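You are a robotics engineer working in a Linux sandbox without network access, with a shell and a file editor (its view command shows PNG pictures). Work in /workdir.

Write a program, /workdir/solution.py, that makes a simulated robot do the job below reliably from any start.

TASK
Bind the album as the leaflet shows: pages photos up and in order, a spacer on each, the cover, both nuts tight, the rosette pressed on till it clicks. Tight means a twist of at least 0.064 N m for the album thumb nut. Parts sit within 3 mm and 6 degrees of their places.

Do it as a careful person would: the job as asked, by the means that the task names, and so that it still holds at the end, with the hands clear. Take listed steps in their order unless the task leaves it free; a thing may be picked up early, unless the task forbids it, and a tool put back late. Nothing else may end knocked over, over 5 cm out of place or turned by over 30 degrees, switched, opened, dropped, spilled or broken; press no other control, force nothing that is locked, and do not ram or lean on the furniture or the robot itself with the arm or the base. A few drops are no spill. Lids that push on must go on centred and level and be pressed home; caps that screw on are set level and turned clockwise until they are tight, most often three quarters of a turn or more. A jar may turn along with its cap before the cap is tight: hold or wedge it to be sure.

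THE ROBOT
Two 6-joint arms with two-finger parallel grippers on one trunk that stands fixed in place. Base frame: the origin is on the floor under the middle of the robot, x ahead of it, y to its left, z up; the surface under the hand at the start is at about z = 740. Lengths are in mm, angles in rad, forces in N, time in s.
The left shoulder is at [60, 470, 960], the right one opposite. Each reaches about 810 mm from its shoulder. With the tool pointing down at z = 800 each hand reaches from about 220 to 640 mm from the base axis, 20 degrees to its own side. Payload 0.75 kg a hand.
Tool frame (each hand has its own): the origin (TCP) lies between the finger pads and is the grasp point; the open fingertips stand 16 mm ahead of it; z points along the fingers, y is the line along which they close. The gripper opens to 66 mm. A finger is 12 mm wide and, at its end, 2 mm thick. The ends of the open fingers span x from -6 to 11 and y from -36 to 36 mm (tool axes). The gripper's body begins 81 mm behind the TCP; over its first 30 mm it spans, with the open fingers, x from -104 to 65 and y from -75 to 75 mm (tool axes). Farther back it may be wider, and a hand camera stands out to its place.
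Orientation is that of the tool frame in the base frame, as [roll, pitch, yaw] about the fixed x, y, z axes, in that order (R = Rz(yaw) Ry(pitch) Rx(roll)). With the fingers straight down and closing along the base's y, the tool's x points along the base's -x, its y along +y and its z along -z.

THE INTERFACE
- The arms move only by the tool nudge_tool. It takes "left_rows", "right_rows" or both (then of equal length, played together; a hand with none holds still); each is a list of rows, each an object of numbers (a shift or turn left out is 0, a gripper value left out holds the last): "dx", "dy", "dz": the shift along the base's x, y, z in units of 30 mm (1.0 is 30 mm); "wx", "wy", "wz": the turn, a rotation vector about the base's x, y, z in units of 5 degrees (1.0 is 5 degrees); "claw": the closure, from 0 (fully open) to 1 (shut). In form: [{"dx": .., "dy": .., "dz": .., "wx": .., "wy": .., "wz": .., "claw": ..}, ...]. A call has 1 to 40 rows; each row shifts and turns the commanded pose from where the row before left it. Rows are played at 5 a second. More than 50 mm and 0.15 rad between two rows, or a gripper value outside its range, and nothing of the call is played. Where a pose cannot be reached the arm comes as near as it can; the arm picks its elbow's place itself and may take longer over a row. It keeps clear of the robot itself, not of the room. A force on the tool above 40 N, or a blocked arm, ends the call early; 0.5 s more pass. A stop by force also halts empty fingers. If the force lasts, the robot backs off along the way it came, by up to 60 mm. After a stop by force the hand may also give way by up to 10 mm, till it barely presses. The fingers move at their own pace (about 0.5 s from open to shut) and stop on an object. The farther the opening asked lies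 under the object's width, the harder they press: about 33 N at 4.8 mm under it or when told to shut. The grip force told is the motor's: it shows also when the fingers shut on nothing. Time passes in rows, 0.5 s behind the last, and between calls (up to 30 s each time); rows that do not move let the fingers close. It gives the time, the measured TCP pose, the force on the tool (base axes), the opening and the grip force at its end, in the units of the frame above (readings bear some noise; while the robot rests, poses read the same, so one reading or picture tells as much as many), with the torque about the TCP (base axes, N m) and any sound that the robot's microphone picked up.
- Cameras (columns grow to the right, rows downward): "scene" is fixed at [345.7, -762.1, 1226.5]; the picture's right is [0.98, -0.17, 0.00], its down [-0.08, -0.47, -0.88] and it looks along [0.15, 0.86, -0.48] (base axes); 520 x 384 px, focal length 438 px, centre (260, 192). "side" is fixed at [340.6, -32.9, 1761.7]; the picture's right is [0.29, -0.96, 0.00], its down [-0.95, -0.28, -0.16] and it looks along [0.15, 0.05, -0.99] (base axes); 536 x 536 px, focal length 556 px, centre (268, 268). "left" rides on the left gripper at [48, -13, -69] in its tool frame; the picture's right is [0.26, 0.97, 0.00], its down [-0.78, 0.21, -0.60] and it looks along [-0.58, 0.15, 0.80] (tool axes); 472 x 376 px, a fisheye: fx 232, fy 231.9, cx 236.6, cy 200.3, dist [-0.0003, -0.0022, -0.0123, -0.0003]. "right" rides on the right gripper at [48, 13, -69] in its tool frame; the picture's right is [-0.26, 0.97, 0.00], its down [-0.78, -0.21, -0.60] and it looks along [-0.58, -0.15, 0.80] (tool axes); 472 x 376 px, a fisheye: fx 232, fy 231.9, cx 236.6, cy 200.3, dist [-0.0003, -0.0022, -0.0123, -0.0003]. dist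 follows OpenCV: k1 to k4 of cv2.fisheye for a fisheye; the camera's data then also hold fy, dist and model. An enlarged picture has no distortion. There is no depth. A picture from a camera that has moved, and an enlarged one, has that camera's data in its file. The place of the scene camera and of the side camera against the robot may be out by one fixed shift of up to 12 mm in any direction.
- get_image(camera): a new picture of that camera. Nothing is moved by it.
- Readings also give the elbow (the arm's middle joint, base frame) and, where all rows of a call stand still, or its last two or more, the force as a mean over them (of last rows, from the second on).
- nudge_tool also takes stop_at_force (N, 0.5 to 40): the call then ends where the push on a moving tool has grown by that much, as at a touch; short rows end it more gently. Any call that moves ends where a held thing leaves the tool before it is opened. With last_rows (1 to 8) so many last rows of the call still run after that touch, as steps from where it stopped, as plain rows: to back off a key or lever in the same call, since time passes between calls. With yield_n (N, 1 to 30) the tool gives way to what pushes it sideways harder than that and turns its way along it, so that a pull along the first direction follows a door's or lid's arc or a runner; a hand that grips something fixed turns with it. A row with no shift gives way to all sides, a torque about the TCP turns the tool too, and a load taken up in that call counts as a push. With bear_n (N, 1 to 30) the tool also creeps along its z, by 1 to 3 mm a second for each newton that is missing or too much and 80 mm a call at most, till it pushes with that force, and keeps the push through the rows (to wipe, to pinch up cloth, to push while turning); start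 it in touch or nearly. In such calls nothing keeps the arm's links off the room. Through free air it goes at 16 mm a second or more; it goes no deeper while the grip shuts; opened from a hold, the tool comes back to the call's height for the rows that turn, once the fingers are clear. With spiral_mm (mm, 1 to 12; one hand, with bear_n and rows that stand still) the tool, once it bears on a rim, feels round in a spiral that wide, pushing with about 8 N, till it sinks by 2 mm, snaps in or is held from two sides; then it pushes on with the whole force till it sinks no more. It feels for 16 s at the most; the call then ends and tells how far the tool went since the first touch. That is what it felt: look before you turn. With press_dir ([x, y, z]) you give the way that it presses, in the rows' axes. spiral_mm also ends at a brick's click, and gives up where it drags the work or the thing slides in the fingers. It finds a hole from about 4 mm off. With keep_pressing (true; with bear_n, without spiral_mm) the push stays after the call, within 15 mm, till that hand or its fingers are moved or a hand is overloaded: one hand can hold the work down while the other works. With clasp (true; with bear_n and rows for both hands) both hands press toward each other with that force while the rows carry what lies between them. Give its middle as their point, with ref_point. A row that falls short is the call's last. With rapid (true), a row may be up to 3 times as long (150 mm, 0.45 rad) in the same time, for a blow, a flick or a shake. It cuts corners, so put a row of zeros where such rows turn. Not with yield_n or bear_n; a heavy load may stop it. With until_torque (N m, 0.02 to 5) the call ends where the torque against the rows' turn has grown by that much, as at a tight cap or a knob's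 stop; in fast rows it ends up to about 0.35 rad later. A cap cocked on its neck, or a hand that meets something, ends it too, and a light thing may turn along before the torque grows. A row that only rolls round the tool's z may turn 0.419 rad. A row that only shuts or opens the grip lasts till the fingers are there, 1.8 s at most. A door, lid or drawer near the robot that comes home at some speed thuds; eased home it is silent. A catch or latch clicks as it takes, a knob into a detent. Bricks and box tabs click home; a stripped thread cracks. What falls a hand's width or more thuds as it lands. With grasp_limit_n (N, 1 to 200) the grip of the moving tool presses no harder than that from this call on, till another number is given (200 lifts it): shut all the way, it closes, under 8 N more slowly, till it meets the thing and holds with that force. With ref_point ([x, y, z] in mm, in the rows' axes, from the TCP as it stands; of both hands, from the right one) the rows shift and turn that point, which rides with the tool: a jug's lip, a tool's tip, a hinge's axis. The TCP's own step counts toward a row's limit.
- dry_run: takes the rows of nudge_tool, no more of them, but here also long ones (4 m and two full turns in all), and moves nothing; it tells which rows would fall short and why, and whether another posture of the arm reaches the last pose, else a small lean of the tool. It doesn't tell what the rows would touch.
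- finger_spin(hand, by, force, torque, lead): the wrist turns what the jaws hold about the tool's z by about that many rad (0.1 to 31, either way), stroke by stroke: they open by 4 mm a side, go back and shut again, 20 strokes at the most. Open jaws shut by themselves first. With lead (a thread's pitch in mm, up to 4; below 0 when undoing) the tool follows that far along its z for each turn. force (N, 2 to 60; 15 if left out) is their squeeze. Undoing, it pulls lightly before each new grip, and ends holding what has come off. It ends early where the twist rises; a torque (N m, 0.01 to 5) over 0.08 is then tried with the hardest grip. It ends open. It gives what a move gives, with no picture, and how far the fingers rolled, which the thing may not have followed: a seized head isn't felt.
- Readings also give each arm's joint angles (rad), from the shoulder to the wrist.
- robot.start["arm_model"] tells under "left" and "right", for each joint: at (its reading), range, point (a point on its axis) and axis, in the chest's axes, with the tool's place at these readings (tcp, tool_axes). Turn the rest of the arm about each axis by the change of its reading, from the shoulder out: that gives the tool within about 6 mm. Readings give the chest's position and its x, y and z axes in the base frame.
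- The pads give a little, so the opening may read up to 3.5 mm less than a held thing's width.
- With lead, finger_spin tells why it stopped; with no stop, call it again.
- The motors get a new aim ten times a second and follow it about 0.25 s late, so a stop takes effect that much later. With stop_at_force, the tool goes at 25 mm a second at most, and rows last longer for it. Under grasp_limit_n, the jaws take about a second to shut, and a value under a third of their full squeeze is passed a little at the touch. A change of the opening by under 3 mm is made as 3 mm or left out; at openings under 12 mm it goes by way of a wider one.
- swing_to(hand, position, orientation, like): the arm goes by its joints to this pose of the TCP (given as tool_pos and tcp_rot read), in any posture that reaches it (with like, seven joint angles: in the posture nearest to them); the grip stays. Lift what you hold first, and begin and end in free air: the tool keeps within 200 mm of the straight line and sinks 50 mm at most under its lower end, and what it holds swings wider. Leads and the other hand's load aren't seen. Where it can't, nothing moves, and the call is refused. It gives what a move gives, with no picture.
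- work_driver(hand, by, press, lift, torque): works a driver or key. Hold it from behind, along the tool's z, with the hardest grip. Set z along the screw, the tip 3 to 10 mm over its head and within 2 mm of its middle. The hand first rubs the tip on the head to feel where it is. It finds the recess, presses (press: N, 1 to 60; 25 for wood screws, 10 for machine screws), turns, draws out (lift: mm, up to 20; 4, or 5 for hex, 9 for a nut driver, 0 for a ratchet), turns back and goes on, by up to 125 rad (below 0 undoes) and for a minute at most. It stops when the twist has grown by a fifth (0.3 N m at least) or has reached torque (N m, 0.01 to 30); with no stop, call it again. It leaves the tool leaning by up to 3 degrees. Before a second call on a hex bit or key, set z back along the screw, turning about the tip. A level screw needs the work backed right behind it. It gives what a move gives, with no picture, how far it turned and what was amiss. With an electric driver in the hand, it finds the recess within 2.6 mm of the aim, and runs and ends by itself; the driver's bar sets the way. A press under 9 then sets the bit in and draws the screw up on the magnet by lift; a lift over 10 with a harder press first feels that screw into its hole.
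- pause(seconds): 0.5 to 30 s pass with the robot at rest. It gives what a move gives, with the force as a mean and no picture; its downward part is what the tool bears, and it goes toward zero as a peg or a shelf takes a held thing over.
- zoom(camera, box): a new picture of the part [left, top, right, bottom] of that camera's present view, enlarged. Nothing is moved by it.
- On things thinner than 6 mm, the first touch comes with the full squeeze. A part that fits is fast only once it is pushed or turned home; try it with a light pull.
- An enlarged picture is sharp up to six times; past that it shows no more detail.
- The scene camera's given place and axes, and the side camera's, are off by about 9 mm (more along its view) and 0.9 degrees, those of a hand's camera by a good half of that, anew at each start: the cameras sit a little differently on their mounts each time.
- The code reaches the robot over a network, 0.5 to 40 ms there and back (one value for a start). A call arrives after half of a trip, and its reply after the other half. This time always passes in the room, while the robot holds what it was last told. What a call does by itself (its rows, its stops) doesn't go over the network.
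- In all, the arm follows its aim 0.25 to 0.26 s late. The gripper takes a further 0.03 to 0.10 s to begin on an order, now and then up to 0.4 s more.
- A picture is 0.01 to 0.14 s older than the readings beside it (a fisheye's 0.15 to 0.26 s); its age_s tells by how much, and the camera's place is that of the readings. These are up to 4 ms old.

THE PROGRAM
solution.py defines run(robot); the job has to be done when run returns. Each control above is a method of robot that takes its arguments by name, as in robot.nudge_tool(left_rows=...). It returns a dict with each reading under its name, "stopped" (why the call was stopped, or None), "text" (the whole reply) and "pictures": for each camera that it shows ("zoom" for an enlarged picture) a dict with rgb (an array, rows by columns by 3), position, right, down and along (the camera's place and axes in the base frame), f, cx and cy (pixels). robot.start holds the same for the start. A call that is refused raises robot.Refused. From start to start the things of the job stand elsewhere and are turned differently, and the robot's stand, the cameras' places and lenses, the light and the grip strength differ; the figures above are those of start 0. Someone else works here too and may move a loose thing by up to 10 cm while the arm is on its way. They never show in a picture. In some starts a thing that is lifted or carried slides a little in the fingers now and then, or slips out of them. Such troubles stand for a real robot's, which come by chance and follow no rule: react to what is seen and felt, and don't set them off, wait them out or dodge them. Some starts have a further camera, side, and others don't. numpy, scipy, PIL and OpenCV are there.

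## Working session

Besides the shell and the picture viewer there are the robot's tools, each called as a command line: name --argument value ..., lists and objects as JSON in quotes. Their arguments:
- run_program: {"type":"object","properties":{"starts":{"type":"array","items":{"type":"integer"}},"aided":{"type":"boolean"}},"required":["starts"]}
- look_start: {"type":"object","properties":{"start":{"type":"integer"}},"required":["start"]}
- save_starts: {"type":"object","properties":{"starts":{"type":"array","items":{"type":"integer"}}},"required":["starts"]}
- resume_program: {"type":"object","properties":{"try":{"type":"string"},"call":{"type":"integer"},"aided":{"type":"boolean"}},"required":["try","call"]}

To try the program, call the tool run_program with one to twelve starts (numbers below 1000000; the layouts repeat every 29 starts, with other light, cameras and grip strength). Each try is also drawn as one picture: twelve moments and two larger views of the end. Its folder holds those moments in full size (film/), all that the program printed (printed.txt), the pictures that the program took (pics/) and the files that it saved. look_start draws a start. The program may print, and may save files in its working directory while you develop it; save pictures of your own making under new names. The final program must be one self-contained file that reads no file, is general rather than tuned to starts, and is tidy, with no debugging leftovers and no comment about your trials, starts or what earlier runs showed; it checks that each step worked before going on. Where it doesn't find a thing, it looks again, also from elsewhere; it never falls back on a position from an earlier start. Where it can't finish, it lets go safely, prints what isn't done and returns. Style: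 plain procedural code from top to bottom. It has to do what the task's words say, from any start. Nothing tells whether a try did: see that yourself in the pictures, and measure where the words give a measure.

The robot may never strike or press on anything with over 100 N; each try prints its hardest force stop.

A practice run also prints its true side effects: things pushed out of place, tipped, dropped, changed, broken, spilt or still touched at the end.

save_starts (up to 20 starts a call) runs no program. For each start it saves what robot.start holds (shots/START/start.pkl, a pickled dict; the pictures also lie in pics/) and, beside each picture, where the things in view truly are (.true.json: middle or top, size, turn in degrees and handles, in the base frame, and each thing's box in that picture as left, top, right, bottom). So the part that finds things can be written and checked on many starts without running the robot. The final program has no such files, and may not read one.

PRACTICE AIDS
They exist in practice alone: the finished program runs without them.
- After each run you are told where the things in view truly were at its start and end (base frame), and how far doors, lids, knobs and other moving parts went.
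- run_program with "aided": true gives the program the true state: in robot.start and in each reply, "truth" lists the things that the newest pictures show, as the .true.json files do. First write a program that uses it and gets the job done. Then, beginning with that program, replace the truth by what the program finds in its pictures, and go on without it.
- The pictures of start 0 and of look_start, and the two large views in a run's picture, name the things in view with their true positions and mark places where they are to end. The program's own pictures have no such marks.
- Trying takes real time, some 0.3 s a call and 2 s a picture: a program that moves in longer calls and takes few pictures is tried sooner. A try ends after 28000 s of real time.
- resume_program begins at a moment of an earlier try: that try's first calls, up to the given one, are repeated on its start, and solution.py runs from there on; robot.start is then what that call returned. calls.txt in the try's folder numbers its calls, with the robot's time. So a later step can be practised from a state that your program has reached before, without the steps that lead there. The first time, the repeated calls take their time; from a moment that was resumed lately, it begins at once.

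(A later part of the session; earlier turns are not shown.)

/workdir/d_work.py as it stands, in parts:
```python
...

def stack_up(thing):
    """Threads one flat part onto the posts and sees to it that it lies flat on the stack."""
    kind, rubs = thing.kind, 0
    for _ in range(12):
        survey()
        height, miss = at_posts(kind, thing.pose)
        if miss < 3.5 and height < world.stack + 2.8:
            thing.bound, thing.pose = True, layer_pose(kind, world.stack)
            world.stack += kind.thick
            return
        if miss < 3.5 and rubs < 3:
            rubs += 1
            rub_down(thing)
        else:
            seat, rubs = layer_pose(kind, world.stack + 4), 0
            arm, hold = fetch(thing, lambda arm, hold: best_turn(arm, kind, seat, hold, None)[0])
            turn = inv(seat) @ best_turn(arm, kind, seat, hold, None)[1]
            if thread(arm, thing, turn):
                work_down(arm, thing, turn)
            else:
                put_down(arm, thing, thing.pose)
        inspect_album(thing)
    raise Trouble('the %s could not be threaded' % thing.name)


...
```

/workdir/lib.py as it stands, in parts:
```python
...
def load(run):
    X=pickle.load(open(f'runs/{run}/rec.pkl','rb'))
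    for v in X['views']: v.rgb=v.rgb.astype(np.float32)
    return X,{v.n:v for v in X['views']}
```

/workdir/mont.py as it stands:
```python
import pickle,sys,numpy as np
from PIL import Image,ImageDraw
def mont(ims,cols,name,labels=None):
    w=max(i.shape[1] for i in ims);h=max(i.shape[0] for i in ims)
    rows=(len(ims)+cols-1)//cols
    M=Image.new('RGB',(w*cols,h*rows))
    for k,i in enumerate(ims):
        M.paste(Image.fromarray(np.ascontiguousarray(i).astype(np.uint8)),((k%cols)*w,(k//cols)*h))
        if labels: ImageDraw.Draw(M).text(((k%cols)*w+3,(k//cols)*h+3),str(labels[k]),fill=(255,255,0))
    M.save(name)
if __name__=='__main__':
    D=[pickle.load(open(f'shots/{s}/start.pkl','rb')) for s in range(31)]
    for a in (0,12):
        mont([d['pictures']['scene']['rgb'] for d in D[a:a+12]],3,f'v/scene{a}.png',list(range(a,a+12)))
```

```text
truly, at the start (base frame, mm): red album page middle [635.0, 295.0, 755.0], turned -90.0 degrees; spacer strip middle [480.0, -100.0, 754.0], turned -90.0 degrees; cream album page middle [480.0, 205.0, 755.0], turned -90.0 degrees; spacer strip middle [480.0, -148.0, 754.0], turned -90.0 degrees; green album page middle [480.0, 385.0, 755.0], turned -90.0 degrees; spacer strip middle [480.0, -196.0, 754.0], turned -90.0 degrees; pink album page middle [635.0, 205.0, 755.0], turned -90.0 degrees; spacer strip middle [480.0, -244.0, 754.0], turned -90.0 degrees; blue album page middle [480.0, 295.0, 755.0], turned -90.0 degrees; spacer strip middle [480.0, -292.0, 754.0], turned -90.0 degrees; album front cover middle [635.0, -105.0, 757.0], turned -90.0 degrees; album thumb nut middle [581.0, -293.0, 752.0], turned -75.0 degrees; album thumb nut middle [434.0, -36.0, 752.0], turned -159.0 degrees; red rosette middle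 [679.0, -253.0, 752.0], turned -21.0 degrees; album back cover middle [505.0, 50.0, 765.0], turned -90.0 degrees; brown project board middle [560.0, 50.0, 746.0], turned -90.0 degrees
truly, at the end (base frame, mm): red album page middle [505.0, 49.0, 751.0], turned -90.0 degrees; spacer strip middle [505.0, 69.0, 752.0], turned -90.0 degrees; cream album page middle [505.0, 49.0, 756.0], turned -90.0 degrees; spacer strip middle [505.0, 69.0, 757.0], turned 90.0 degrees; green album page middle [505.0, 49.0, 761.0], turned -90.0 degrees; spacer strip middle [505.0, 69.0, 762.0], turned -90.0 degrees; pink album page middle [504.0, 49.0, 766.0], turned -90.0 degrees; spacer strip middle [505.0, 69.0, 767.0], turned -90.0 degrees; blue album page middle [505.0, 49.0, 771.0], turned -89.0 degrees; spacer strip middle [505.0, 69.0, 772.0], turned -89.0 degrees; album front cover middle [505.0, 49.0, 778.0], turned -89.0 degrees; album thumb nut middle [453.0, 64.0, 785.0], turned 27.0 degrees; album thumb nut middle [544.0, 69.0, 783.0], turned -101.0 degrees; red rosette middle [679.0, -253.0, 752.0], turned -21.0 degrees; album back cover middle [505.0, 49.0, 765.0], turned -90.0 degrees; brown project board middle [559.0, 49.0, 746.0], turned -90.0 degrees
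.9 -4.  -0. ]
  sight nut 0.52 [-1.4 -0.8 -2.2 -9.7  2.4 -0. ]
  sight nut 0.5 [  0.6  -1.6   4.2 -16.1   3.7  -0. ]
  LOOK FOR nut [-104.   15.   59.]
  found nut True 0.98 [-107.    15.4   13.6] [-0.  1.]
  plan nut 19.9 left (25, np.float64(0.0), 0) -53.0 None
  sight nut 0.62 [ 0.1  2.7  0.9 -1.1 -4.4  0. ]
  sight nut 0.6 [-1.1 -0.5 -8.8  1.9  2.5 -0. ]
  sight nut 0.57 [ 0.3  3.   1.8 -1.2 -3.7  0. ]
  sight nut 0.52 [ 0.3  2.   3.3 -3.2 -1.2 -0. ]
  LOOK FOR nut [-104.   14.   59.]
  found nut True 0.98 [-108.2   14.4    2.3] [-0.  1.]
  plan nut 18.6 left (10, np.float64(0.0), 0) -23.0 None
  sight nut 0.62 [  1.   -1.3   0.5 -18.9   5.5  -0. ]
  sight nut 0.6 [-0.1  0.8 -3.6  0.6 -1.  -0. ]
  sight nut 0.55 [-1.1  0.5 -7.2 -8.1  7.  -0. ]
  sight nut 0.55 [  2.3  -1.6   5.4 -10.   -2.4   0. ]
  LOOK FOR nut [-104.   15.   61.]
  found nut True 0.98 [-111.1   15.2    4.7] [-0.  2.]
Stopped: the nut could not be picked up
Not done: nut, rosette
calls 729 real 4591 08:24 09:40 
.........................................................................................................................................................................................................................................................................................................................................................................................................................................................................................................................................................................................................................................................................................................................................................................................................................................................................................................................................................................................................................................................................................................................................................................................................................................................................................................................................................................................................................................................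...................................................................................................

start 5: the program ran to its end; ended at 2233 s after 838 calls; force stops 0; side effects: none; picture: runs/034_start5/film.png
truly, at the start (base frame, mm): red album page middle [685.0, 245.0, 755.0], turned -90.0 degrees; spacer strip middle [530.0, -150.0, 754.0], turned -90.0 degrees; cream album page middle [530.0, 155.0, 755.0], turned -90.0 degrees; spacer strip middle [530.0, -198.0, 754.0], turned -90.0 degrees; green album page middle [530.0, 335.0, 755.0], turned -90.0 degrees; spacer strip middle [530.0, -246.0, 754.0], turned -90.0 degrees; pink album page middle [685.0, 155.0, 755.0], turned -90.0 degrees; spacer strip middle [530.0, -294.0, 754.0], turned -90.0 degrees; blue album page middle [530.0, 245.0, 755.0], turned -90.0 degrees; spacer strip middle [530.0, -342.0, 754.0], turned -90.0 degrees; album front cover middle [685.0, -155.0, 757.0], turned -90.0 degrees; album thumb nut middle [499.0, -111.0, 752.0], turned -113.0 degrees; album thumb nut middle [388.0, -344.0, 746.0], turned -33.0 degrees; red rosette middle [659.0, -328.0, 752.0], turned -145.0 degrees; album back cover middle [555.0, 0.0, 765.0], turned -90.0 degrees; brown project board middle [610.0, 0.0, 746.0], turned -90.0 degrees
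truly, at the end (base frame, mm): red album page middle [554.0, 1.0, 751.0], turned -90.0 degrees; spacer strip middle [555.0, 21.0, 752.0], turned -90.0 degrees; cream album page middle [554.0, 1.0, 756.0], turned -90.0 degrees; spacer strip middle [555.0, 21.0, 757.0], turned -90.0 degrees; green album page middle [554.0, 1.0, 761.0], turned -90.0 degrees; spacer strip middle [555.0, 21.0, 762.0], turned -90.0 degrees; pink album page middle [554.0, 1.0, 766.0], turned -90.0 degrees; spacer strip middle [555.0, 21.0, 767.0], turned -90.0 degrees; blue album page middle [555.0, 1.0, 771.0], turned -90.0 degrees; spacer strip middle [555.0, 21.0, 772.0], turned -90.0 degrees; album front cover middle [556.0, 1.0, 778.0], turned -90.0 degrees; album thumb nut middle [595.0, 21.0, 783.0], turned -94.0 degrees; album thumb nut middle [515.0, 21.0, 783.0], turned 33.0 degrees; red rosette middle [556.0, -8.0, 783.0], turned -123.0 degrees; album back cover middle [555.0, 1.0, 765.0], turned -90.0 degrees; brown project board middle [610.0, 1.0, 746.0], turned -90.0 degrees
 plan rosette 0.1 right (31, np.float64(0.0), 0) 0.0 None
  sight rosette 0.99 [ -0.3  -0.3   3.  -11.7  -4.7   0. ]
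  pick rosette [ 0.4  0.8  1.1  4.3  1.7 -0.8] [ 0.1  0.7  0.8  4.1  2.6 -1.1] 29.2
  hold 0.85 [ 0.6  0.7  0.1 -1.9  1.4  0. ] 29.2
  stud 0.86 [ 1.2 -0.6  5. ]
  above [-0.6 -1.3  4.1 -2.5  4.3 -0.3]
  hold 0.82 [-0.1 -0.1  0.1 -2.3  1.7  0. ] 29.2
  hold 0.83 [ 0.1 -0.1  0.1 -3.9  1.6  0. ] 29.2
  in [ 0.2  0.7 -4.  -6.9  1.1  1.8]
  touch [ 0.2  1.2  5.4  2.8 -0.6  0.4]
  press 8 [3.9, 5.0, 11.0] [ -2.2   1.5   0.7  19.2  23.8 -11.5] [595  21 783] -94 0 | [515  21 783] 33 0 | [556  -8 783] -123 4 | [555   1 765] -90 0 |
   [call 829 nudge_tool] heard: snap
  press 13 [7.0, 5.2, 12.4] [ -1.9   1.7   0.6  25.4  26.2 -12.8] [595  21 783] -94 0 | [515  21 783] 33 0 | [556  -8 782] -123 0 | [555   1 765] -90 0 |
  sight rosette 0.98 [  0.4   0.8   0.6 -18.6  -9.8   0. ]
CHECKPOINT press_on rosette call 834 real 10255
The album is bound.
calls 838 real 10264 08:23 11:15 
............................................................................................................................................................................................................................................................................................................................................................................................................................................................................................................................................................................................................................................................................................................................................................................................................................................................................................................................................................................................................................................................................................................................................................................................................................................................................................................................................................................................................................................................................................................................................................
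```

```bash
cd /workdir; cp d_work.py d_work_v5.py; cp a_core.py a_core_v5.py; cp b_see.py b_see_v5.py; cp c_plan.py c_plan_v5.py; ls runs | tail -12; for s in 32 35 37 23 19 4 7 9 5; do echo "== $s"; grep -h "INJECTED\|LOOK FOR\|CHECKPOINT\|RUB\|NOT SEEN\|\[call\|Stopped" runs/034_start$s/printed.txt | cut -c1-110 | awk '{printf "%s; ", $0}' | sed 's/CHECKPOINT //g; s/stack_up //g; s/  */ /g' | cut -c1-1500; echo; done
```

```text
034_start12
034_start19
034_start23
034_start32
034_start35
034_start37
034_start4
034_start42
034_start45
034_start5
034_start7
034_start9
== 32
prepare call 98 real 201; red page call 119 real 268; spacer call 144 real 357; INJECTED DROP cream page [-80. 154. 63.]; LOOK FOR cream page [-78. 154. 62.]; NOT SEEN [(np.float64(0.91), array([7.5, 0.7])), (np.float64(0.77), array([28.2, 2.8]))]; cream page call 184 real 441; spacer call 209 real 530; green page call 230 real 597; spacer call 255 real 704; pink page call 275 real 774; INJECTED DROP spacer [-56. 19. 43.]; LOOK FOR spacer [-68. 20. 44.]; spacer call 304 real 831; blue page call 324 real 919; spacer call 348 real 1062; front cover call 372 real 1177; screw_on nut call 585 real 5066; LOOK FOR nut [-57. 328. 29.]; Stopped: not found: nut; 

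== 35
prepare call 44 real 114; red page call 65 real 177; [call 86 nudge_tool] stopped in row 16 (left hand): the held thing left the tool; the commanded pose is now; LOOK FOR spacer [-66. 3. 68.]; NOT SEEN [(np.float64(0.85), array([5.1, 0.9])), (np.float64(0.76), array([37.6, 3.6]))]; LOOK FOR spacer [-81. 21. 57.]; NOT SEEN [(np.float64(0.67), array([29.9, 2.8])), (np.float64(0.65), array([29.8, 2.6]))]; NOT SEEN [(np.float64(0.64), array([5.4, 5.4])), (np.float64(0.62), array([30. , 4.4]))]; LOOK FOR spacer [-50. 15. 38.]; LOOK FOR spacer [-45. 17. 53.]; LOOK FOR spacer [-61. -14. 64.]; LOOK FOR spacer [-71. -19. 73.]; LOOK FOR spacer [-69. -19. 65.]; LOOK FOR spacer [-66. -16. 66.]; LOOK FOR spacer [-71. -20. 74.]; LOOK FOR spacer [-50. 1. 36.]; LOOK FOR spacer [-58. -14. 70.]; Stopped: the spacer could not be picked up; 

== 37
prepare call 44 real 116; INJECTED DROP red page [-45. 13. 65.]; LOOK FOR red page [-45. 13. 63.]; NOT SEEN [(np.float64(0.8), array([5. , 0.5])), (np.float64(0.73), array([28.6, 2.2]))]; Stopped: the red page could not be picked up; 

== 23
prepare call 44 real 123; INJECTED DROP red page [-12. 46. 66.]; LOOK FOR red page [-11. 48. 65.]; NOT SEEN [(np.float64(0.92), array([4.2, 1. ])), (np.float64(0.78), array([29.4, 2.1]))]; [call 69 nudge_tool] stopped in row 2 (left hand): the force on the tool passed its limit at 40 N (the read; [call 76 nudge_tool] stopped in row 2 (left hand): the held thing left the tool; the commanded pose is now ; [call 83 nudge_tool] stopped in row 2 (left hand): the held thing left the tool; the commanded pose is now ; red page call 105 real 259; spacer call 130 real 345; INJECTED DROP cream page [-51. -1. 53.]; LOOK FOR cream page [-52. -1. 49.]; NOT SEEN [(np.float64(0.93), array([8.1, 1.6])), (np.float64(0.76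), array([29. , 3.7]))]; cream page call 179 real 474; INJECTED DROP spacer [-55. 19. 60.]; LOOK FOR spacer [-67. 19. 60.]; spacer call 205 real 523; green page call 226 real 589; spacer call 251 real 697; pink page call 271 real 777; spacer call 299 real 899; blue page call 319 real 997; spacer call 343 real 1145; front cover call 367 real 1267; [call 378 nudge_tool] stopped in row 19 (right hand): the held thing left the tool; the commanded pose is n; LOOK FOR nut [ -34. -223. 56.]; LOOK FOR nut [ -41. -233. 31.]; LOOK FOR nut [ -36. -236. 28.]; LOOK FOR nut [ -36. -234. 28.]; LOOK FOR nut [ -36. -232. 31.]; LOOK FOR nut [ -36. -232. 31.]; LOOK FOR nut [ -34. -235. 29.]; LOOK FOR nut [ -35. -235. 28.]; LOOK FOR nut [ -35. -235. 29.]; LOOK FOR nut [ -38. -231. 29.]; Stopped: t

== 19
prepare call 44 real 122; red page call 65 real 185; spacer call 90 real 279; cream page call 111 real 344; spacer call 136 real 436; green page call 157 real 505; RUB [-0.2 -0.9 -0.7 -0.4 -2.5 0.1]; RUB [-0.7 -0.9 -0.8 1.6 -2.5 -2.7]; RUB [-1.1 -2.8 -0.5 -4.1 -2.8 -2.6]; spacer call 209 real 728; pink page call 229 real 830; spacer call 253 real 953; blue page call 273 real 1045; spacer call 297 real 1211; front cover call 321 real 1350; LOOK FOR nut [-30. 44. 43.]; LOOK FOR nut [-10. 18. 37.]; LOOK FOR nut [-56. 26. 35.]; [call 637 nudge_tool] stopped in row 37 (left hand): the held thing left the tool; the commanded pose is no; LOOK FOR nut [-97. 37. 73.]; LOOK FOR nut [-113. 29. 28.]; LOOK FOR nut [-134. 35. 37.]; LOOK FOR nut [-130. 31. 36.]; LOOK FOR nut [-119. -6. 40.]; LOOK FOR nut [-139. 43. 37.]; LOOK FOR nut [-130. 29. 36.]; LOOK FOR nut [-120. -6. 44.]; Stopped: the nut could not be picked up; 

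== 4
prepare call 44 real 128; red page call 65 real 199; spacer call 99 real 310; cream page call 120 real 374; spacer call 155 real 503; green page call 176 real 580; INJECTED DROP spacer [-120. -65. 57.]; LOOK FOR spacer [-120. -65. 60.]; NOT SEEN [(np.float64(0.94), array([16.5, 0.6])), (np.float64(0.91), array([29.2, 2.1]))]; spacer call 230 real 735; pink page call 251 real 806; spacer call 286 real 934; blue page call 306 real 1023; spacer call 347 real 1212; front cover call 371 real 1328; screw_on nut call 524 real 4089; screw_on nut call 739 real 9213; INJECTED DROP rosette [ 116. -352. 23.]; LOOK FOR rosette [ 119. -352. 28.]; [call 776 nudge_tool] heard: snap; press_on rosette call 781 real 9380; 

== 7
 LOOK FOR back cover [-89. 8. 60.]; LOOK FOR back cover [-54. 21. 60.]; LOOK FOR back cover [-55. 25. 58.]; LOOK FOR back cover [-54. 25. 60.]; Stopped: the back cover could not be made out; 

== 9
prepare call 41 real 115; red page call 62 real 177; spacer call 97 real 298; cream page call 118 real 365; NOT SEEN [(np.float64(0.66), array([9.2, 0.9])), (np.float64(0.65), array([39.8, 2.5]))]; INJECTED DROP spacer [-57. 16. 60.]; LOOK FOR spacer [-56. 16. 64.]; NOT SEEN [(np.float64(0.92), array([30.4, 3.5])), (np.float64(0.86), array([39.1, 2.4]))]; [call 179 nudge_tool] stopped in row 1 (left hand): the held thing left the tool; the commanded pose is now; spacer call 203 real 619; green page call 224 real 692; spacer call 259 real 803; pink page call 280 real 864; spacer call 315 real 979; blue page call 335 real 1065; INJECTED DROP spacer [ -99. -256. 62.]; LOOK FOR spacer [ -98. -255. 63.]; spacer call 388 real 1260; front cover call 412 real 1961; INJECTED DROP nut [-41. 7. 57.]; LOOK FOR nut [-40. 8. 63.]; INJECTED DROP nut [-42. 7. 52.]; LOOK FOR nut [-40.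 8. 58.]; screw_on nut call 588 real 3781; [call 604 nudge_tool] stopped in row 17 (right hand): the held thing left the tool; the commanded pose is n; LOOK FOR nut [-94. 22. 53.]; LOOK FOR nut [-104. 39. 33.]; LOOK FOR nut [-101. 31. 34.]; LOOK FOR nut [-89. 8. 63.]; LOOK FOR nut [-93. 10. 60.]; LOOK FOR nut [-107. 13. 60.]; LOOK FOR nut [-106. 13. 60.]; LOOK FOR nut [-104. 14. 58.]; LOOK FOR nut [-104. 15. 59.]; LOOK FOR nut [-104. 14. 59.]; LOOK FOR nut [-104. 15. 61.]; Stopped: the nut could not be picked up; 

== 5
prepare call 44 real 136; red page call 65 real 212; spacer call 91 real 310; cream page call 112 real 375; spacer call 137 real 469; green page call 158 real 541; spacer call 183 real 655; pink page call 204 real 730; spacer call 229 real 834; blue page call 249 real 930; spacer call 274 real 1076; front cover call 298 real 1193; screw_on nut call 532 real 4385; INJECTED DROP nut [-114. -15. 61.]; LOOK FOR nut [-113. -13. 68.]; LOOK FOR nut [-85. -32. 27.]; LOOK FOR nut [-119. -8. 30.]; screw_on nut call 808 real 10120; [call 829 nudge_tool] heard: snap; press_on rosette call 834 real 10255; 
```

```bash
cd /workdir; head -40 runs/034_start7/printed.txt | cut -c1-200
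```

```text
mount right [ 1.33 -0.99 -6.72  0.   -0.01  0.01] 92 92 0.0655237977897577
board right 592 0.18798277207858405 [-551.19  -38.97 -746.35    0.     -0.     -0.04    0.      0.     -0.     -0.     -0.      0.      0.97    0.     14.54]
rim [1.09 2.   3.29]
mount left [-5.36 -1.86  3.63 -0.   -0.01 -0.  ] 86 92 0.07599910863806372
board left 505 0.16484986693956688 [-552.59  -63.68 -747.1    -0.      0.      0.06   -0.     -0.     -0.01    0.04   -0.03    0.02    0.92   -0.01   14.65]
rim [1.14 2.99 5.78]
  locate left 240 0.78 0.18 [-14.8   0.9   3.6  -0.7  -2.8   3.1]
  found red page False 1.0 [ 47.1 244.7   8.1] [0. 1.]
  found cream page False 1.0 [-106.4  154.7    9.4] [0. 1.]
  found green page False 1.0 [-106.5  334.     8.9] [0. 1.]
  found pink page False 1.0 [ 47.  155.2   8.3] [0. 0.]
  found blue page False 1.0 [-107.6  243.9   11.6] [0. 1.]
  found back cover False 0.98 [-79.1  -0.3   0.3] [1. 1.]
  NOLOCK left
  found nut False 1.0 [-177.4   25.6   -0.1] [-0.  1.]
  found spacer False 0.99 [ -79.8 -343.1    6. ] [1. 1.]
  found spacer False 0.99 [ -80.  -294.2    6.7] [0. 1.]
  found spacer False 0.98 [ -79.9 -246.2    6.6] [0. 1.]
  found spacer False 0.98 [ -79.2 -198.1    6.3] [-0.  1.]
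  found spacer False 0.97 [ -79.9 -149.9    6.8] [-0.  0.]
  found front cover False 1.0 [  75.5 -154.7    6.3] [-0.  1.]
  found nut False 0.98 [ -24.6 -388.2    1.9] [0. 1.]
  found rosette False 0.96 [ 117.7 -284.7    0.2] [0. 1.]
  NOLOCK left
  sight back cover 0.71 [ 23.    9.3  15.  -56.1 -10.   -7.1]
  sight back cover 0.52 [ 30.6   1.5  -5.5  -1.8  36.4 -24.5]
  sight back cover 0.49 [31.4  4.   1.6 -5.  -7.4 -8. ]
  sight back cover 0.49 [ -9.6   1.6  -3.1 -35.1  -5.1  12.9]
  LOOK FOR back cover [-89.   8.  60.]
  NOLOCK left
  found back cover True 0.99 [-44.4  10.1  17.4] [1. 3.]
  NOLOCK left
  sight back cover 0.58 [ 16.3  -6.5  -6.8 -66.1  13.  -29.5]
  sight back cover 0.57 [ 10.4   4.1   0.9  -0.9 -10.2   5.7]
  sight back cover 0.55 [-3.7  3.7  7.1 16.6  2.8 -2.9]
  sight back cover 0.43 [   9.8   -3.4    2.7  -50.1   14.2 -138.9]
  LOOK FOR back cover [-54.  21.  60.]
  NOLOCK left
  found back cover True 1.0 [-43.   14.6  18.1] [1. 3.]
  NOLOCK left
```

```bash
cd /workdir; cat t42.py t45.py; grep -n "left the tool" runs/03[34]_*/printed.txt | cut -c1-120; python3 - <<'EOF'
from lib import *
for run,n0 in (('034_start23',378),('034_start9',604),('034_start35',86)):
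    X,V=load(run)
    for n in range(n0-3,n0+8):
        k,kw,r=X['rec'][n-1]
        key='spacer' if '35' in run else 'nut'
        print(run,n,k,len(kw.get('left_rows',kw.get('right_rows',[]))),r['clock'] if 'clock' in r else '',[(t['centre'],t['yaw'],t['tilt']) for t in r.get('truth',[]) if key in t['name']][:2])
    print(X['rec'][n0-1][2]['text'][:400])
EOF
```

```text
from lib import *
run=sys.argv[1]
X,V=load(run)
ims=[cv2.resize(V[int(n)].picture['rgb'],None,fx=1.5,fy=1.5,interpolation=cv2.INTER_CUBIC) for n in sys.argv[2:]]
mont(ims,min(3,len(ims)),'v/a.png',sys.argv[2:])
from lib import *
run,a,b=sys.argv[1],int(sys.argv[2]),int(sys.argv[3])
X=pickle.load(open(f'runs/{run}/rec.pkl','rb'))
hand=sys.argv[4]; keys=sys.argv[5].split(',')
for n in range(a,min(b,len(X['rec']))+1):
    k,kw,r=X['rec'][n-1]
    if 'clock' not in r: print(n,k); continue
    T=[t for t in r.get('truth',[]) if any(x in t['name'] for x in keys)]
    print(n,k[:5],len(kw.get(hand+'_rows',[])),r['clock'],np.array(r[hand+'_tool_pos']),np.array(r[hand+'_force']),r[hand+'_opening'],' | '.join('%s %s %s %s %s'%(t['name'][-6:],np.array(t['centre'],int),int(t['yaw']),t['tilt'],np.array(t['foot_top_z'],int)) for t in T))
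runs/033_start16/printed.txt:249:   [call 477 nudge_tool] stopped in row 1 (left hand): the held thing left the tool; th
runs/033_start8/printed.txt:61:   [call 97 nudge_tool] stopped in row 7 (left hand): the held thing left the tool; the c
runs/034_start19/printed.txt:324:   [call 637 nudge_tool] stopped in row 37 (left hand): the held thing left the tool; t
runs/034_start23/printed.txt:41:   [call 76 nudge_tool] stopped in row 2 (left hand): the held thing left the tool; the 
runs/034_start23/printed.txt:45:   [call 83 nudge_tool] stopped in row 2 (left hand): the held thing left the tool; the 
runs/034_start23/printed.txt:210:   [call 378 nudge_tool] stopped in row 19 (right hand): the held thing left the tool; 
runs/034_start35/printed.txt:46:   [call 86 nudge_tool] stopped in row 16 (left hand): the held thing left the tool; the
runs/034_start45/printed.txt:161:   [call 283 nudge_tool] stopped in row 16 (left hand): the held thing left the tool; t
runs/034_start9/printed.txt:95:   [call 179 nudge_tool] stopped in row 1 (left hand): the held thing left the tool; the 
runs/034_start9/printed.txt:325:   [call 604 nudge_tool] stopped in row 17 (right hand): the held thing left the tool; t
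034_start23 375 nudge_tool 6 890.7 [([548.0, -391.0, 746.0], 138.0, 0), ([574.0, -347.0, 752.0], -153.0, 0)]
034_start23 376 nudge_tool 7 892.6 [([548.0, -391.0, 746.0], 138.0, 0), ([574.0, -347.0, 752.0], -153.0, 0)]
034_start23 377 nudge_tool 2 894.3 [([548.0, -390.0, 746.0], 139.0, 0), ([574.0, -347.0, 752.0], -153.0, 0)]
034_start23 378 nudge_tool 35 898.6 [([519.0, -233.0, 755.0], 90.0, 90), ([574.0, -347.0, 752.0], -153.0, 0)]
034_start23 379 nudge_tool 2 899.9 [([519.0, -233.0, 755.0], 90.0, 90), ([574.0, -347.0, 752.0], -153.0, 0)]
034_start23 380 nudge_tool 13 903.0 [([519.0, -233.0, 755.0], 90.0, 90), ([574.0, -347.0, 752.0], -153.0, 0)]
034_start23 381 swing_to 0 903.8 [([519.0, -233.0, 755.0], 90.0, 90), ([574.0, -347.0, 752.0], -153.0, 0)]
034_start23 382 nudge_tool 11 906.5 [([519.0, -233.0, 755.0], 90.0, 90), ([574.0, -347.0, 752.0], -153.0, 0)]
034_start23 383 swing_to 0 907.2 [([519.0, -233.0, 755.0], 90.0, 90), ([574.0, -347.0, 752.0], -153.0, 0)]
034_start23 384 get_image 0  [([519.0, -233.0, 755.0], 90.0, 90), ([574.0, -347.0, 752.0], -153.0, 0)]
034_start23 385 nudge_tool 15 911.1 [([519.0, -233.0, 755.0], 90.0, 90), ([574.0, -347.0, 752.0], -153.0, 0)]
clock: 898.6
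left_tool_pos: [324.0, 282.7, 874.7]
left_tcp_rot: [3.087, -0.101, 0.103]
left_force: [3.6, -2.8, 1.6]
left_torque: [0.12, 0.19, 0.04]
left_opening: 64.0
left_grasp_force: 0.0
left_joint angles: [0.634, 0.021, 0.0, 2.218, -0.038, 0.792, -2.382]
left_elbow: [113.0, 430.9, 1259.0]
right_tool_pos: [510.2, -222.3, 813.2]
right_tcp_rot: [-3.038, -0.504, -0.339]
right_force: [7.9, 3.2, -3.8
034_start9 601 nudge_tool 9 1603.2 [([463.0, 70.0, 807.0], 31.0, 1), ([543.0, 71.0, 783.0], -101.0, 0)]
034_start9 602 nudge_tool 15 1607.0 [([463.0, 71.0, 789.0], 7.0, 1), ([543.0, 71.0, 784.0], -101.0, 1)]
034_start9 603 get_image 0  [([463.0, 71.0, 789.0], 7.0, 1), ([543.0, 71.0, 784.0], -101.0, 0)]
034_start9 604 nudge_tool 22 1611.7 [([463.0, 82.0, 795.0], 5.0, 6), ([542.0, 75.0, 785.0], -105.0, 6)]
034_start9 605 nudge_tool 2 1613.3 [([463.0, 82.0, 795.0], 5.0, 6), ([542.0, 75.0, 785.0], -105.0, 6)]
034_start9 606 nudge_tool 13 1616.7 [([463.0, 82.0, 795.0], 5.0, 6), ([542.0, 75.0, 785.0], -105.0, 6)]
034_start9 607 swing_to 0 1617.7 [([463.0, 82.0, 795.0], 5.0, 6), ([542.0, 75.0, 785.0], -105.0, 6)]
034_start9 608 nudge_tool 9 1620.4 [([463.0, 82.0, 795.0], 5.0, 6), ([542.0, 75.0, 785.0], -105.0, 6)]
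034_start9 609 swing_to 0 1621.4 [([463.0, 82.0, 795.0], 5.0, 6), ([542.0, 75.0, 785.0], -105.0, 6)]
034_start9 610 get_image 0  [([463.0, 82.0, 795.0], 5.0, 6), ([542.0, 75.0, 785.0], -105.0, 6)]
034_start9 611 nudge_tool 40 1632.8 [([463.0, 82.0, 795.0], 5.0, 6), ([542.0, 75.0, 785.0], -105.0, 6)]
clock: 1611.7
left_tool_pos: [325.8, 295.7, 873.9]
left_tcp_rot: [-3.119, -0.127, -0.021]
left_force: [1.0, -1.5, -0.7]
left_torque: [0.05, 0.06, 0.01]
left_opening: 66.1
left_grasp_force: 0.0
left_joint angles: [0.639, 0.017, 0.0, 2.225, -0.127, 0.812, -2.44]
left_elbow: [112.2, 431.1, 1258.9]
right_tool_pos: [466.5, 60.1, 810.0]
right_tcp_rot: [3.101, -0.669, 1.78]
right_force: [-1.6, -1.9, 1.9]
034_start35 83 nudge_tool 9 187.5 [([435.0, -12.0, 747.0], -90.0, 0), ([480.0, -148.0, 754.0], -90.0, 0)]
034_start35 84 nudge_tool 9 189.8 [([435.0, -12.0, 747.0], -90.0, 0), ([480.0, -148.0, 754.0], -90.0, 0)]
034_start35 85 nudge_tool 2 191.7 [([435.0, -14.0, 748.0], -90.0, 0), ([480.0, -148.0, 754.0], -90.0, 0)]
034_start35 86 nudge_tool 21 195.2 [([492.0, 48.0, 755.0], -90.0, 0), ([480.0, -148.0, 754.0], -90.0, 0)]
034_start35 87 nudge_tool 2 196.5 [([492.0, 48.0, 755.0], -90.0, 0), ([480.0, -148.0, 754.0], -90.0, 0)]
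034_start35 88 nudge_tool 11 199.3 [([492.0, 48.0, 755.0], -90.0, 0), ([480.0, -148.0, 754.0], -90.0, 0)]
034_start35 89 swing_to 0 200.0 [([492.0, 48.0, 755.0], -90.0, 0), ([480.0, -148.0, 754.0], -90.0, 0)]
034_start35 90 nudge_tool 10 202.6 [([492.0, 48.0, 755.0], -90.0, 0), ([480.0, -148.0, 754.0], -90.0, 0)]
034_start35 91 swing_to 0 203.3 [([492.0, 48.0, 755.0], -90.0, 0), ([480.0, -148.0, 754.0], -90.0, 0)]
034_start35 92 get_image 0  [([492.0, 48.0, 755.0], -90.0, 0), ([480.0, -148.0, 754.0], -90.0, 0)]
034_start35 93 nudge_tool 10 209.2 [([492.0, 48.0, 755.0], -90.0, 0), ([480.0, -148.0, 754.0], -90.0, 0)]
clock: 195.2
left_tool_pos: [480.7, 46.3, 827.7]
left_tcp_rot: [-3.135, -0.567, -0.04]
left_force: [-5.6, 6.8, 1.4]
left_torque: [-0.13, 0.01, 0.02]
left_opening: 0.0
left_grasp_force: 0.1
left_joint angles: [0.932, 0.792, 0.0, 1.234, -0.607, 0.838, -1.899]
left_elbow: [212.1, 265.1, 1128.1]
right_tool_pos: [317.7, -300.4, 869.9]
right_tcp_rot: [3.11, -0.08, -0.005]
right_force: [0.9, 1.4, 0.9]
ri
```

```bash
cd /workdir; for s in 45 42 12; do echo == $s; ls runs/034_start$s | tr '\n' ' '; grep -h "INJECTED\|LOOK FOR\|CHECKPOINT\|RUB\|\[call\|Stopped" runs/034_start$s/printed.txt | cut -c1-110 | awk '{printf "%s; ", $0}' | sed 's/CHECKPOINT //g; s/stack_up //g; s/  */ /g' | cut -c1-900; echo; tail -4 runs/034_start$s/printed.txt | cut -c1-200; done; sed -n 312,328p runs/034_start9/printed.txt | cut -c1-200;  python3 t45.py 034_start9 598 605 right nut,back
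```

```text
== 45
pics printed.txt solution.py prepare call 44 real 133; red page call 65 real 207; spacer call 101 real 324; INJECTED DROP cream page [-79. 154. 32.]; LOOK FOR cream page [-114. 155. 30.]; cream page call 141 real 416; spacer call 176 real 523; green page call 197 real 593; spacer call 232 real 704; pink page call 252 real 776; spacer call 276 real 874; [call 283 nudge_tool] stopped in row 16 (left hand): the held thing left the tool; the commanded pose is no; LOOK FOR blue page [-55. 161. 56.]; blue page call 312 real 976; spacer call 336 real 1108; front cover call 360 real 1218; 

   shut [-1.  0. -1.] 17.0  turn 20.0 -0.0 926.5 [595  20 788] -51 0 | [555   0 765] -90 0 |
   shut [-1.  0. -2.] 17.0  turn 21.0 0.01 932.0 [595  20 788] -71 0 | [555   0 765] -90 0 |
   shut [-1.  0. -1.] 17.3  turn 21.0 -0.1 937.5 [595  20 788] -91 0 | [555   0 765] -90 0 |
   shut [-2.  1. -1.] 17.0
== 42
pics printed.txt solution.py prepare call 50 real 144; red page call 85 real 248; spacer call 110 real 339; cream page call 131 real 406; spacer call 163 real 540; green page call 185 real 616; spacer call 210 real 723; pink page call 230 real 800; spacer call 255 real 899; RUB [ 0.8 -0.6 -0.1 -3.6 -1.6 3.5]; blue page call 285 real 1038; spacer call 309 real 1179; front cover call 333 real 1309; 

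  hold 1.0 [-0.1  0.1 -0.  -0.3  1.2 -0. ] 17.3
  post 0.73 [ 0.6 -1.2  0. ] 18
  above [-1.  -0.4  5.7 -1.9  1.9  0.3]
  hold 1.0 [-0.  -0.   0.  -0.3  1.2  0. ] 17.3
== 12
pics printed.txt solution.py prepare call 53 real 134; red page call 74 real 201; spacer call 95 real 277; cream page call 116 real 345; spacer call 157 real 527; green page call 178 real 602; INJECTED DROP spacer [-126. -97. 57.]; LOOK FOR spacer [-126. -97. 60.]; spacer call 232 real 773; pink page call 252 real 845; spacer call 291 real 998; blue page call 311 real 1089; spacer call 345 real 1226; 

  above [ 0.7  1.2  6.  -0.1 -1.2  1.3]
  hold 0.99 [ 0.4 -0.1 -0.   1.  11.   0.7] 56.8
  hold 0.94 [-0.3  0.  -0.   1.9  5.3 -1.2] 56.8
  in [-0.4  1.2 -6.2  7.1  8.9  1.4]
   shut [ 0.  1. -1.] 17.1  turn 62.0 0.07 1539.1 [543  71 783] -101 0 | [503  51 765] -90 0 |
   shut [-0.  1. -1.] 17.1  turn 62.0 0.07 1547.8 [544  71 783] -101 0 | [503  51 765] -90 0 |
   shut [ 0.  0. -1.] 17.1  turn 62.0 0.05 1556.4 [543  71 783] -101 0 | [503  51 765] -90 0 |
  nut 1.0 [0. 0.] 31.5 [-544.7  -49.2] [543  71 783] -101 0 | [503  51 765] -90 0 |
  tight? 7.35 0.1 31.5 0.147
CHECKPOINT screw_on nut call 588 real 3781
  plan nut 5.9 right (39, np.float64(0.0), 0) -7.0 None
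  sight nut 1.0 [ 0.3 -0.1 -0.9  5.   8.5 -0. ]
  pick nut [ 0.2 -1.   0.  -2.9  4.4 -3.4] [ 0.1 -1.  -0.1 -3.   4.6 -3.4] 17.4
  hold 1.0 [-0.1  0.1 -0.   1.   0.2 -0. ] 17.4
  post 0.93 [0.4 0.4 0. ] 15
  above [-0.8 -2.2  0.  -8.1  9.2 -2.9]
  hold 1.0 [ 1.4 -0.1 -0.   0.9  1.3 -0. ] 17.4
   [call 604 nudge_tool] stopped in row 17 (right hand): the held thing left the tool; the commanded pose is now the measured one
  LOOK FOR nut [-94.  22.  53.]
  found nut True 1.0 [-97.1  34.5  32.4] [0. 3.]
  plan nut 4.9 left (39, np.float64(0.0), 0) -90.0 None
598 nudge 35 1599.2 [467.4  33.5 818.8] [ 6.4  5.5 -0.3] 17.4 mb nut [466  44 808] 31 1 [802 814] | mb nut [543  71 783] -101 0 [778 789] |  cover [503  51 765] -90 0 [746 784]
599 swing 0 1600.1 [467.3  33.5 818.7] [5.8 5.9 0.9] 17.4 mb nut [466  44 808] 31 1 [802 813] | mb nut [543  71 783] -101 0 [778 789] |  cover [503  51 765] -90 0 [746 784]
600 get_image
601 nudge 9 1603.2 [465.3  59.4 818.8] [-4.6 -4.9  0.3] 17.4 mb nut [463  70 807] 31 1 [801 813] | mb nut [543  71 783] -101 0 [778 789] |  cover [503  51 765] -90 0 [746 784]
602 nudge 15 1607.0 [464.4  58.8 801. ] [-5.  -4.4 -1.6] 17.4 mb nut [463  71 789] 7 1 [783 794] | mb nut [543  71 784] -101 1 [779 790] |  cover [503  51 765] -90 1 [746 785]
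603 get_image
604 nudge 22 1611.7 [466.5  60.1 810. ] [-1.6 -1.9  1.9] 1.7 mb nut [463  82 795] 5 6 [788 802] | mb nut [542  75 785] -105 6 [778 792] |  cover [500  57 771] -95 6 [746 796]
605 nudge 2 1613.3 [466.6  59.9 810. ] [3.8 1.6 0.1] 65.8 mb nut [463  82 795] 5 6 [788 802] | mb nut [542  75 785] -105 6 [778 792] |  cover [499  57 771] -95 6 [746 796]
```

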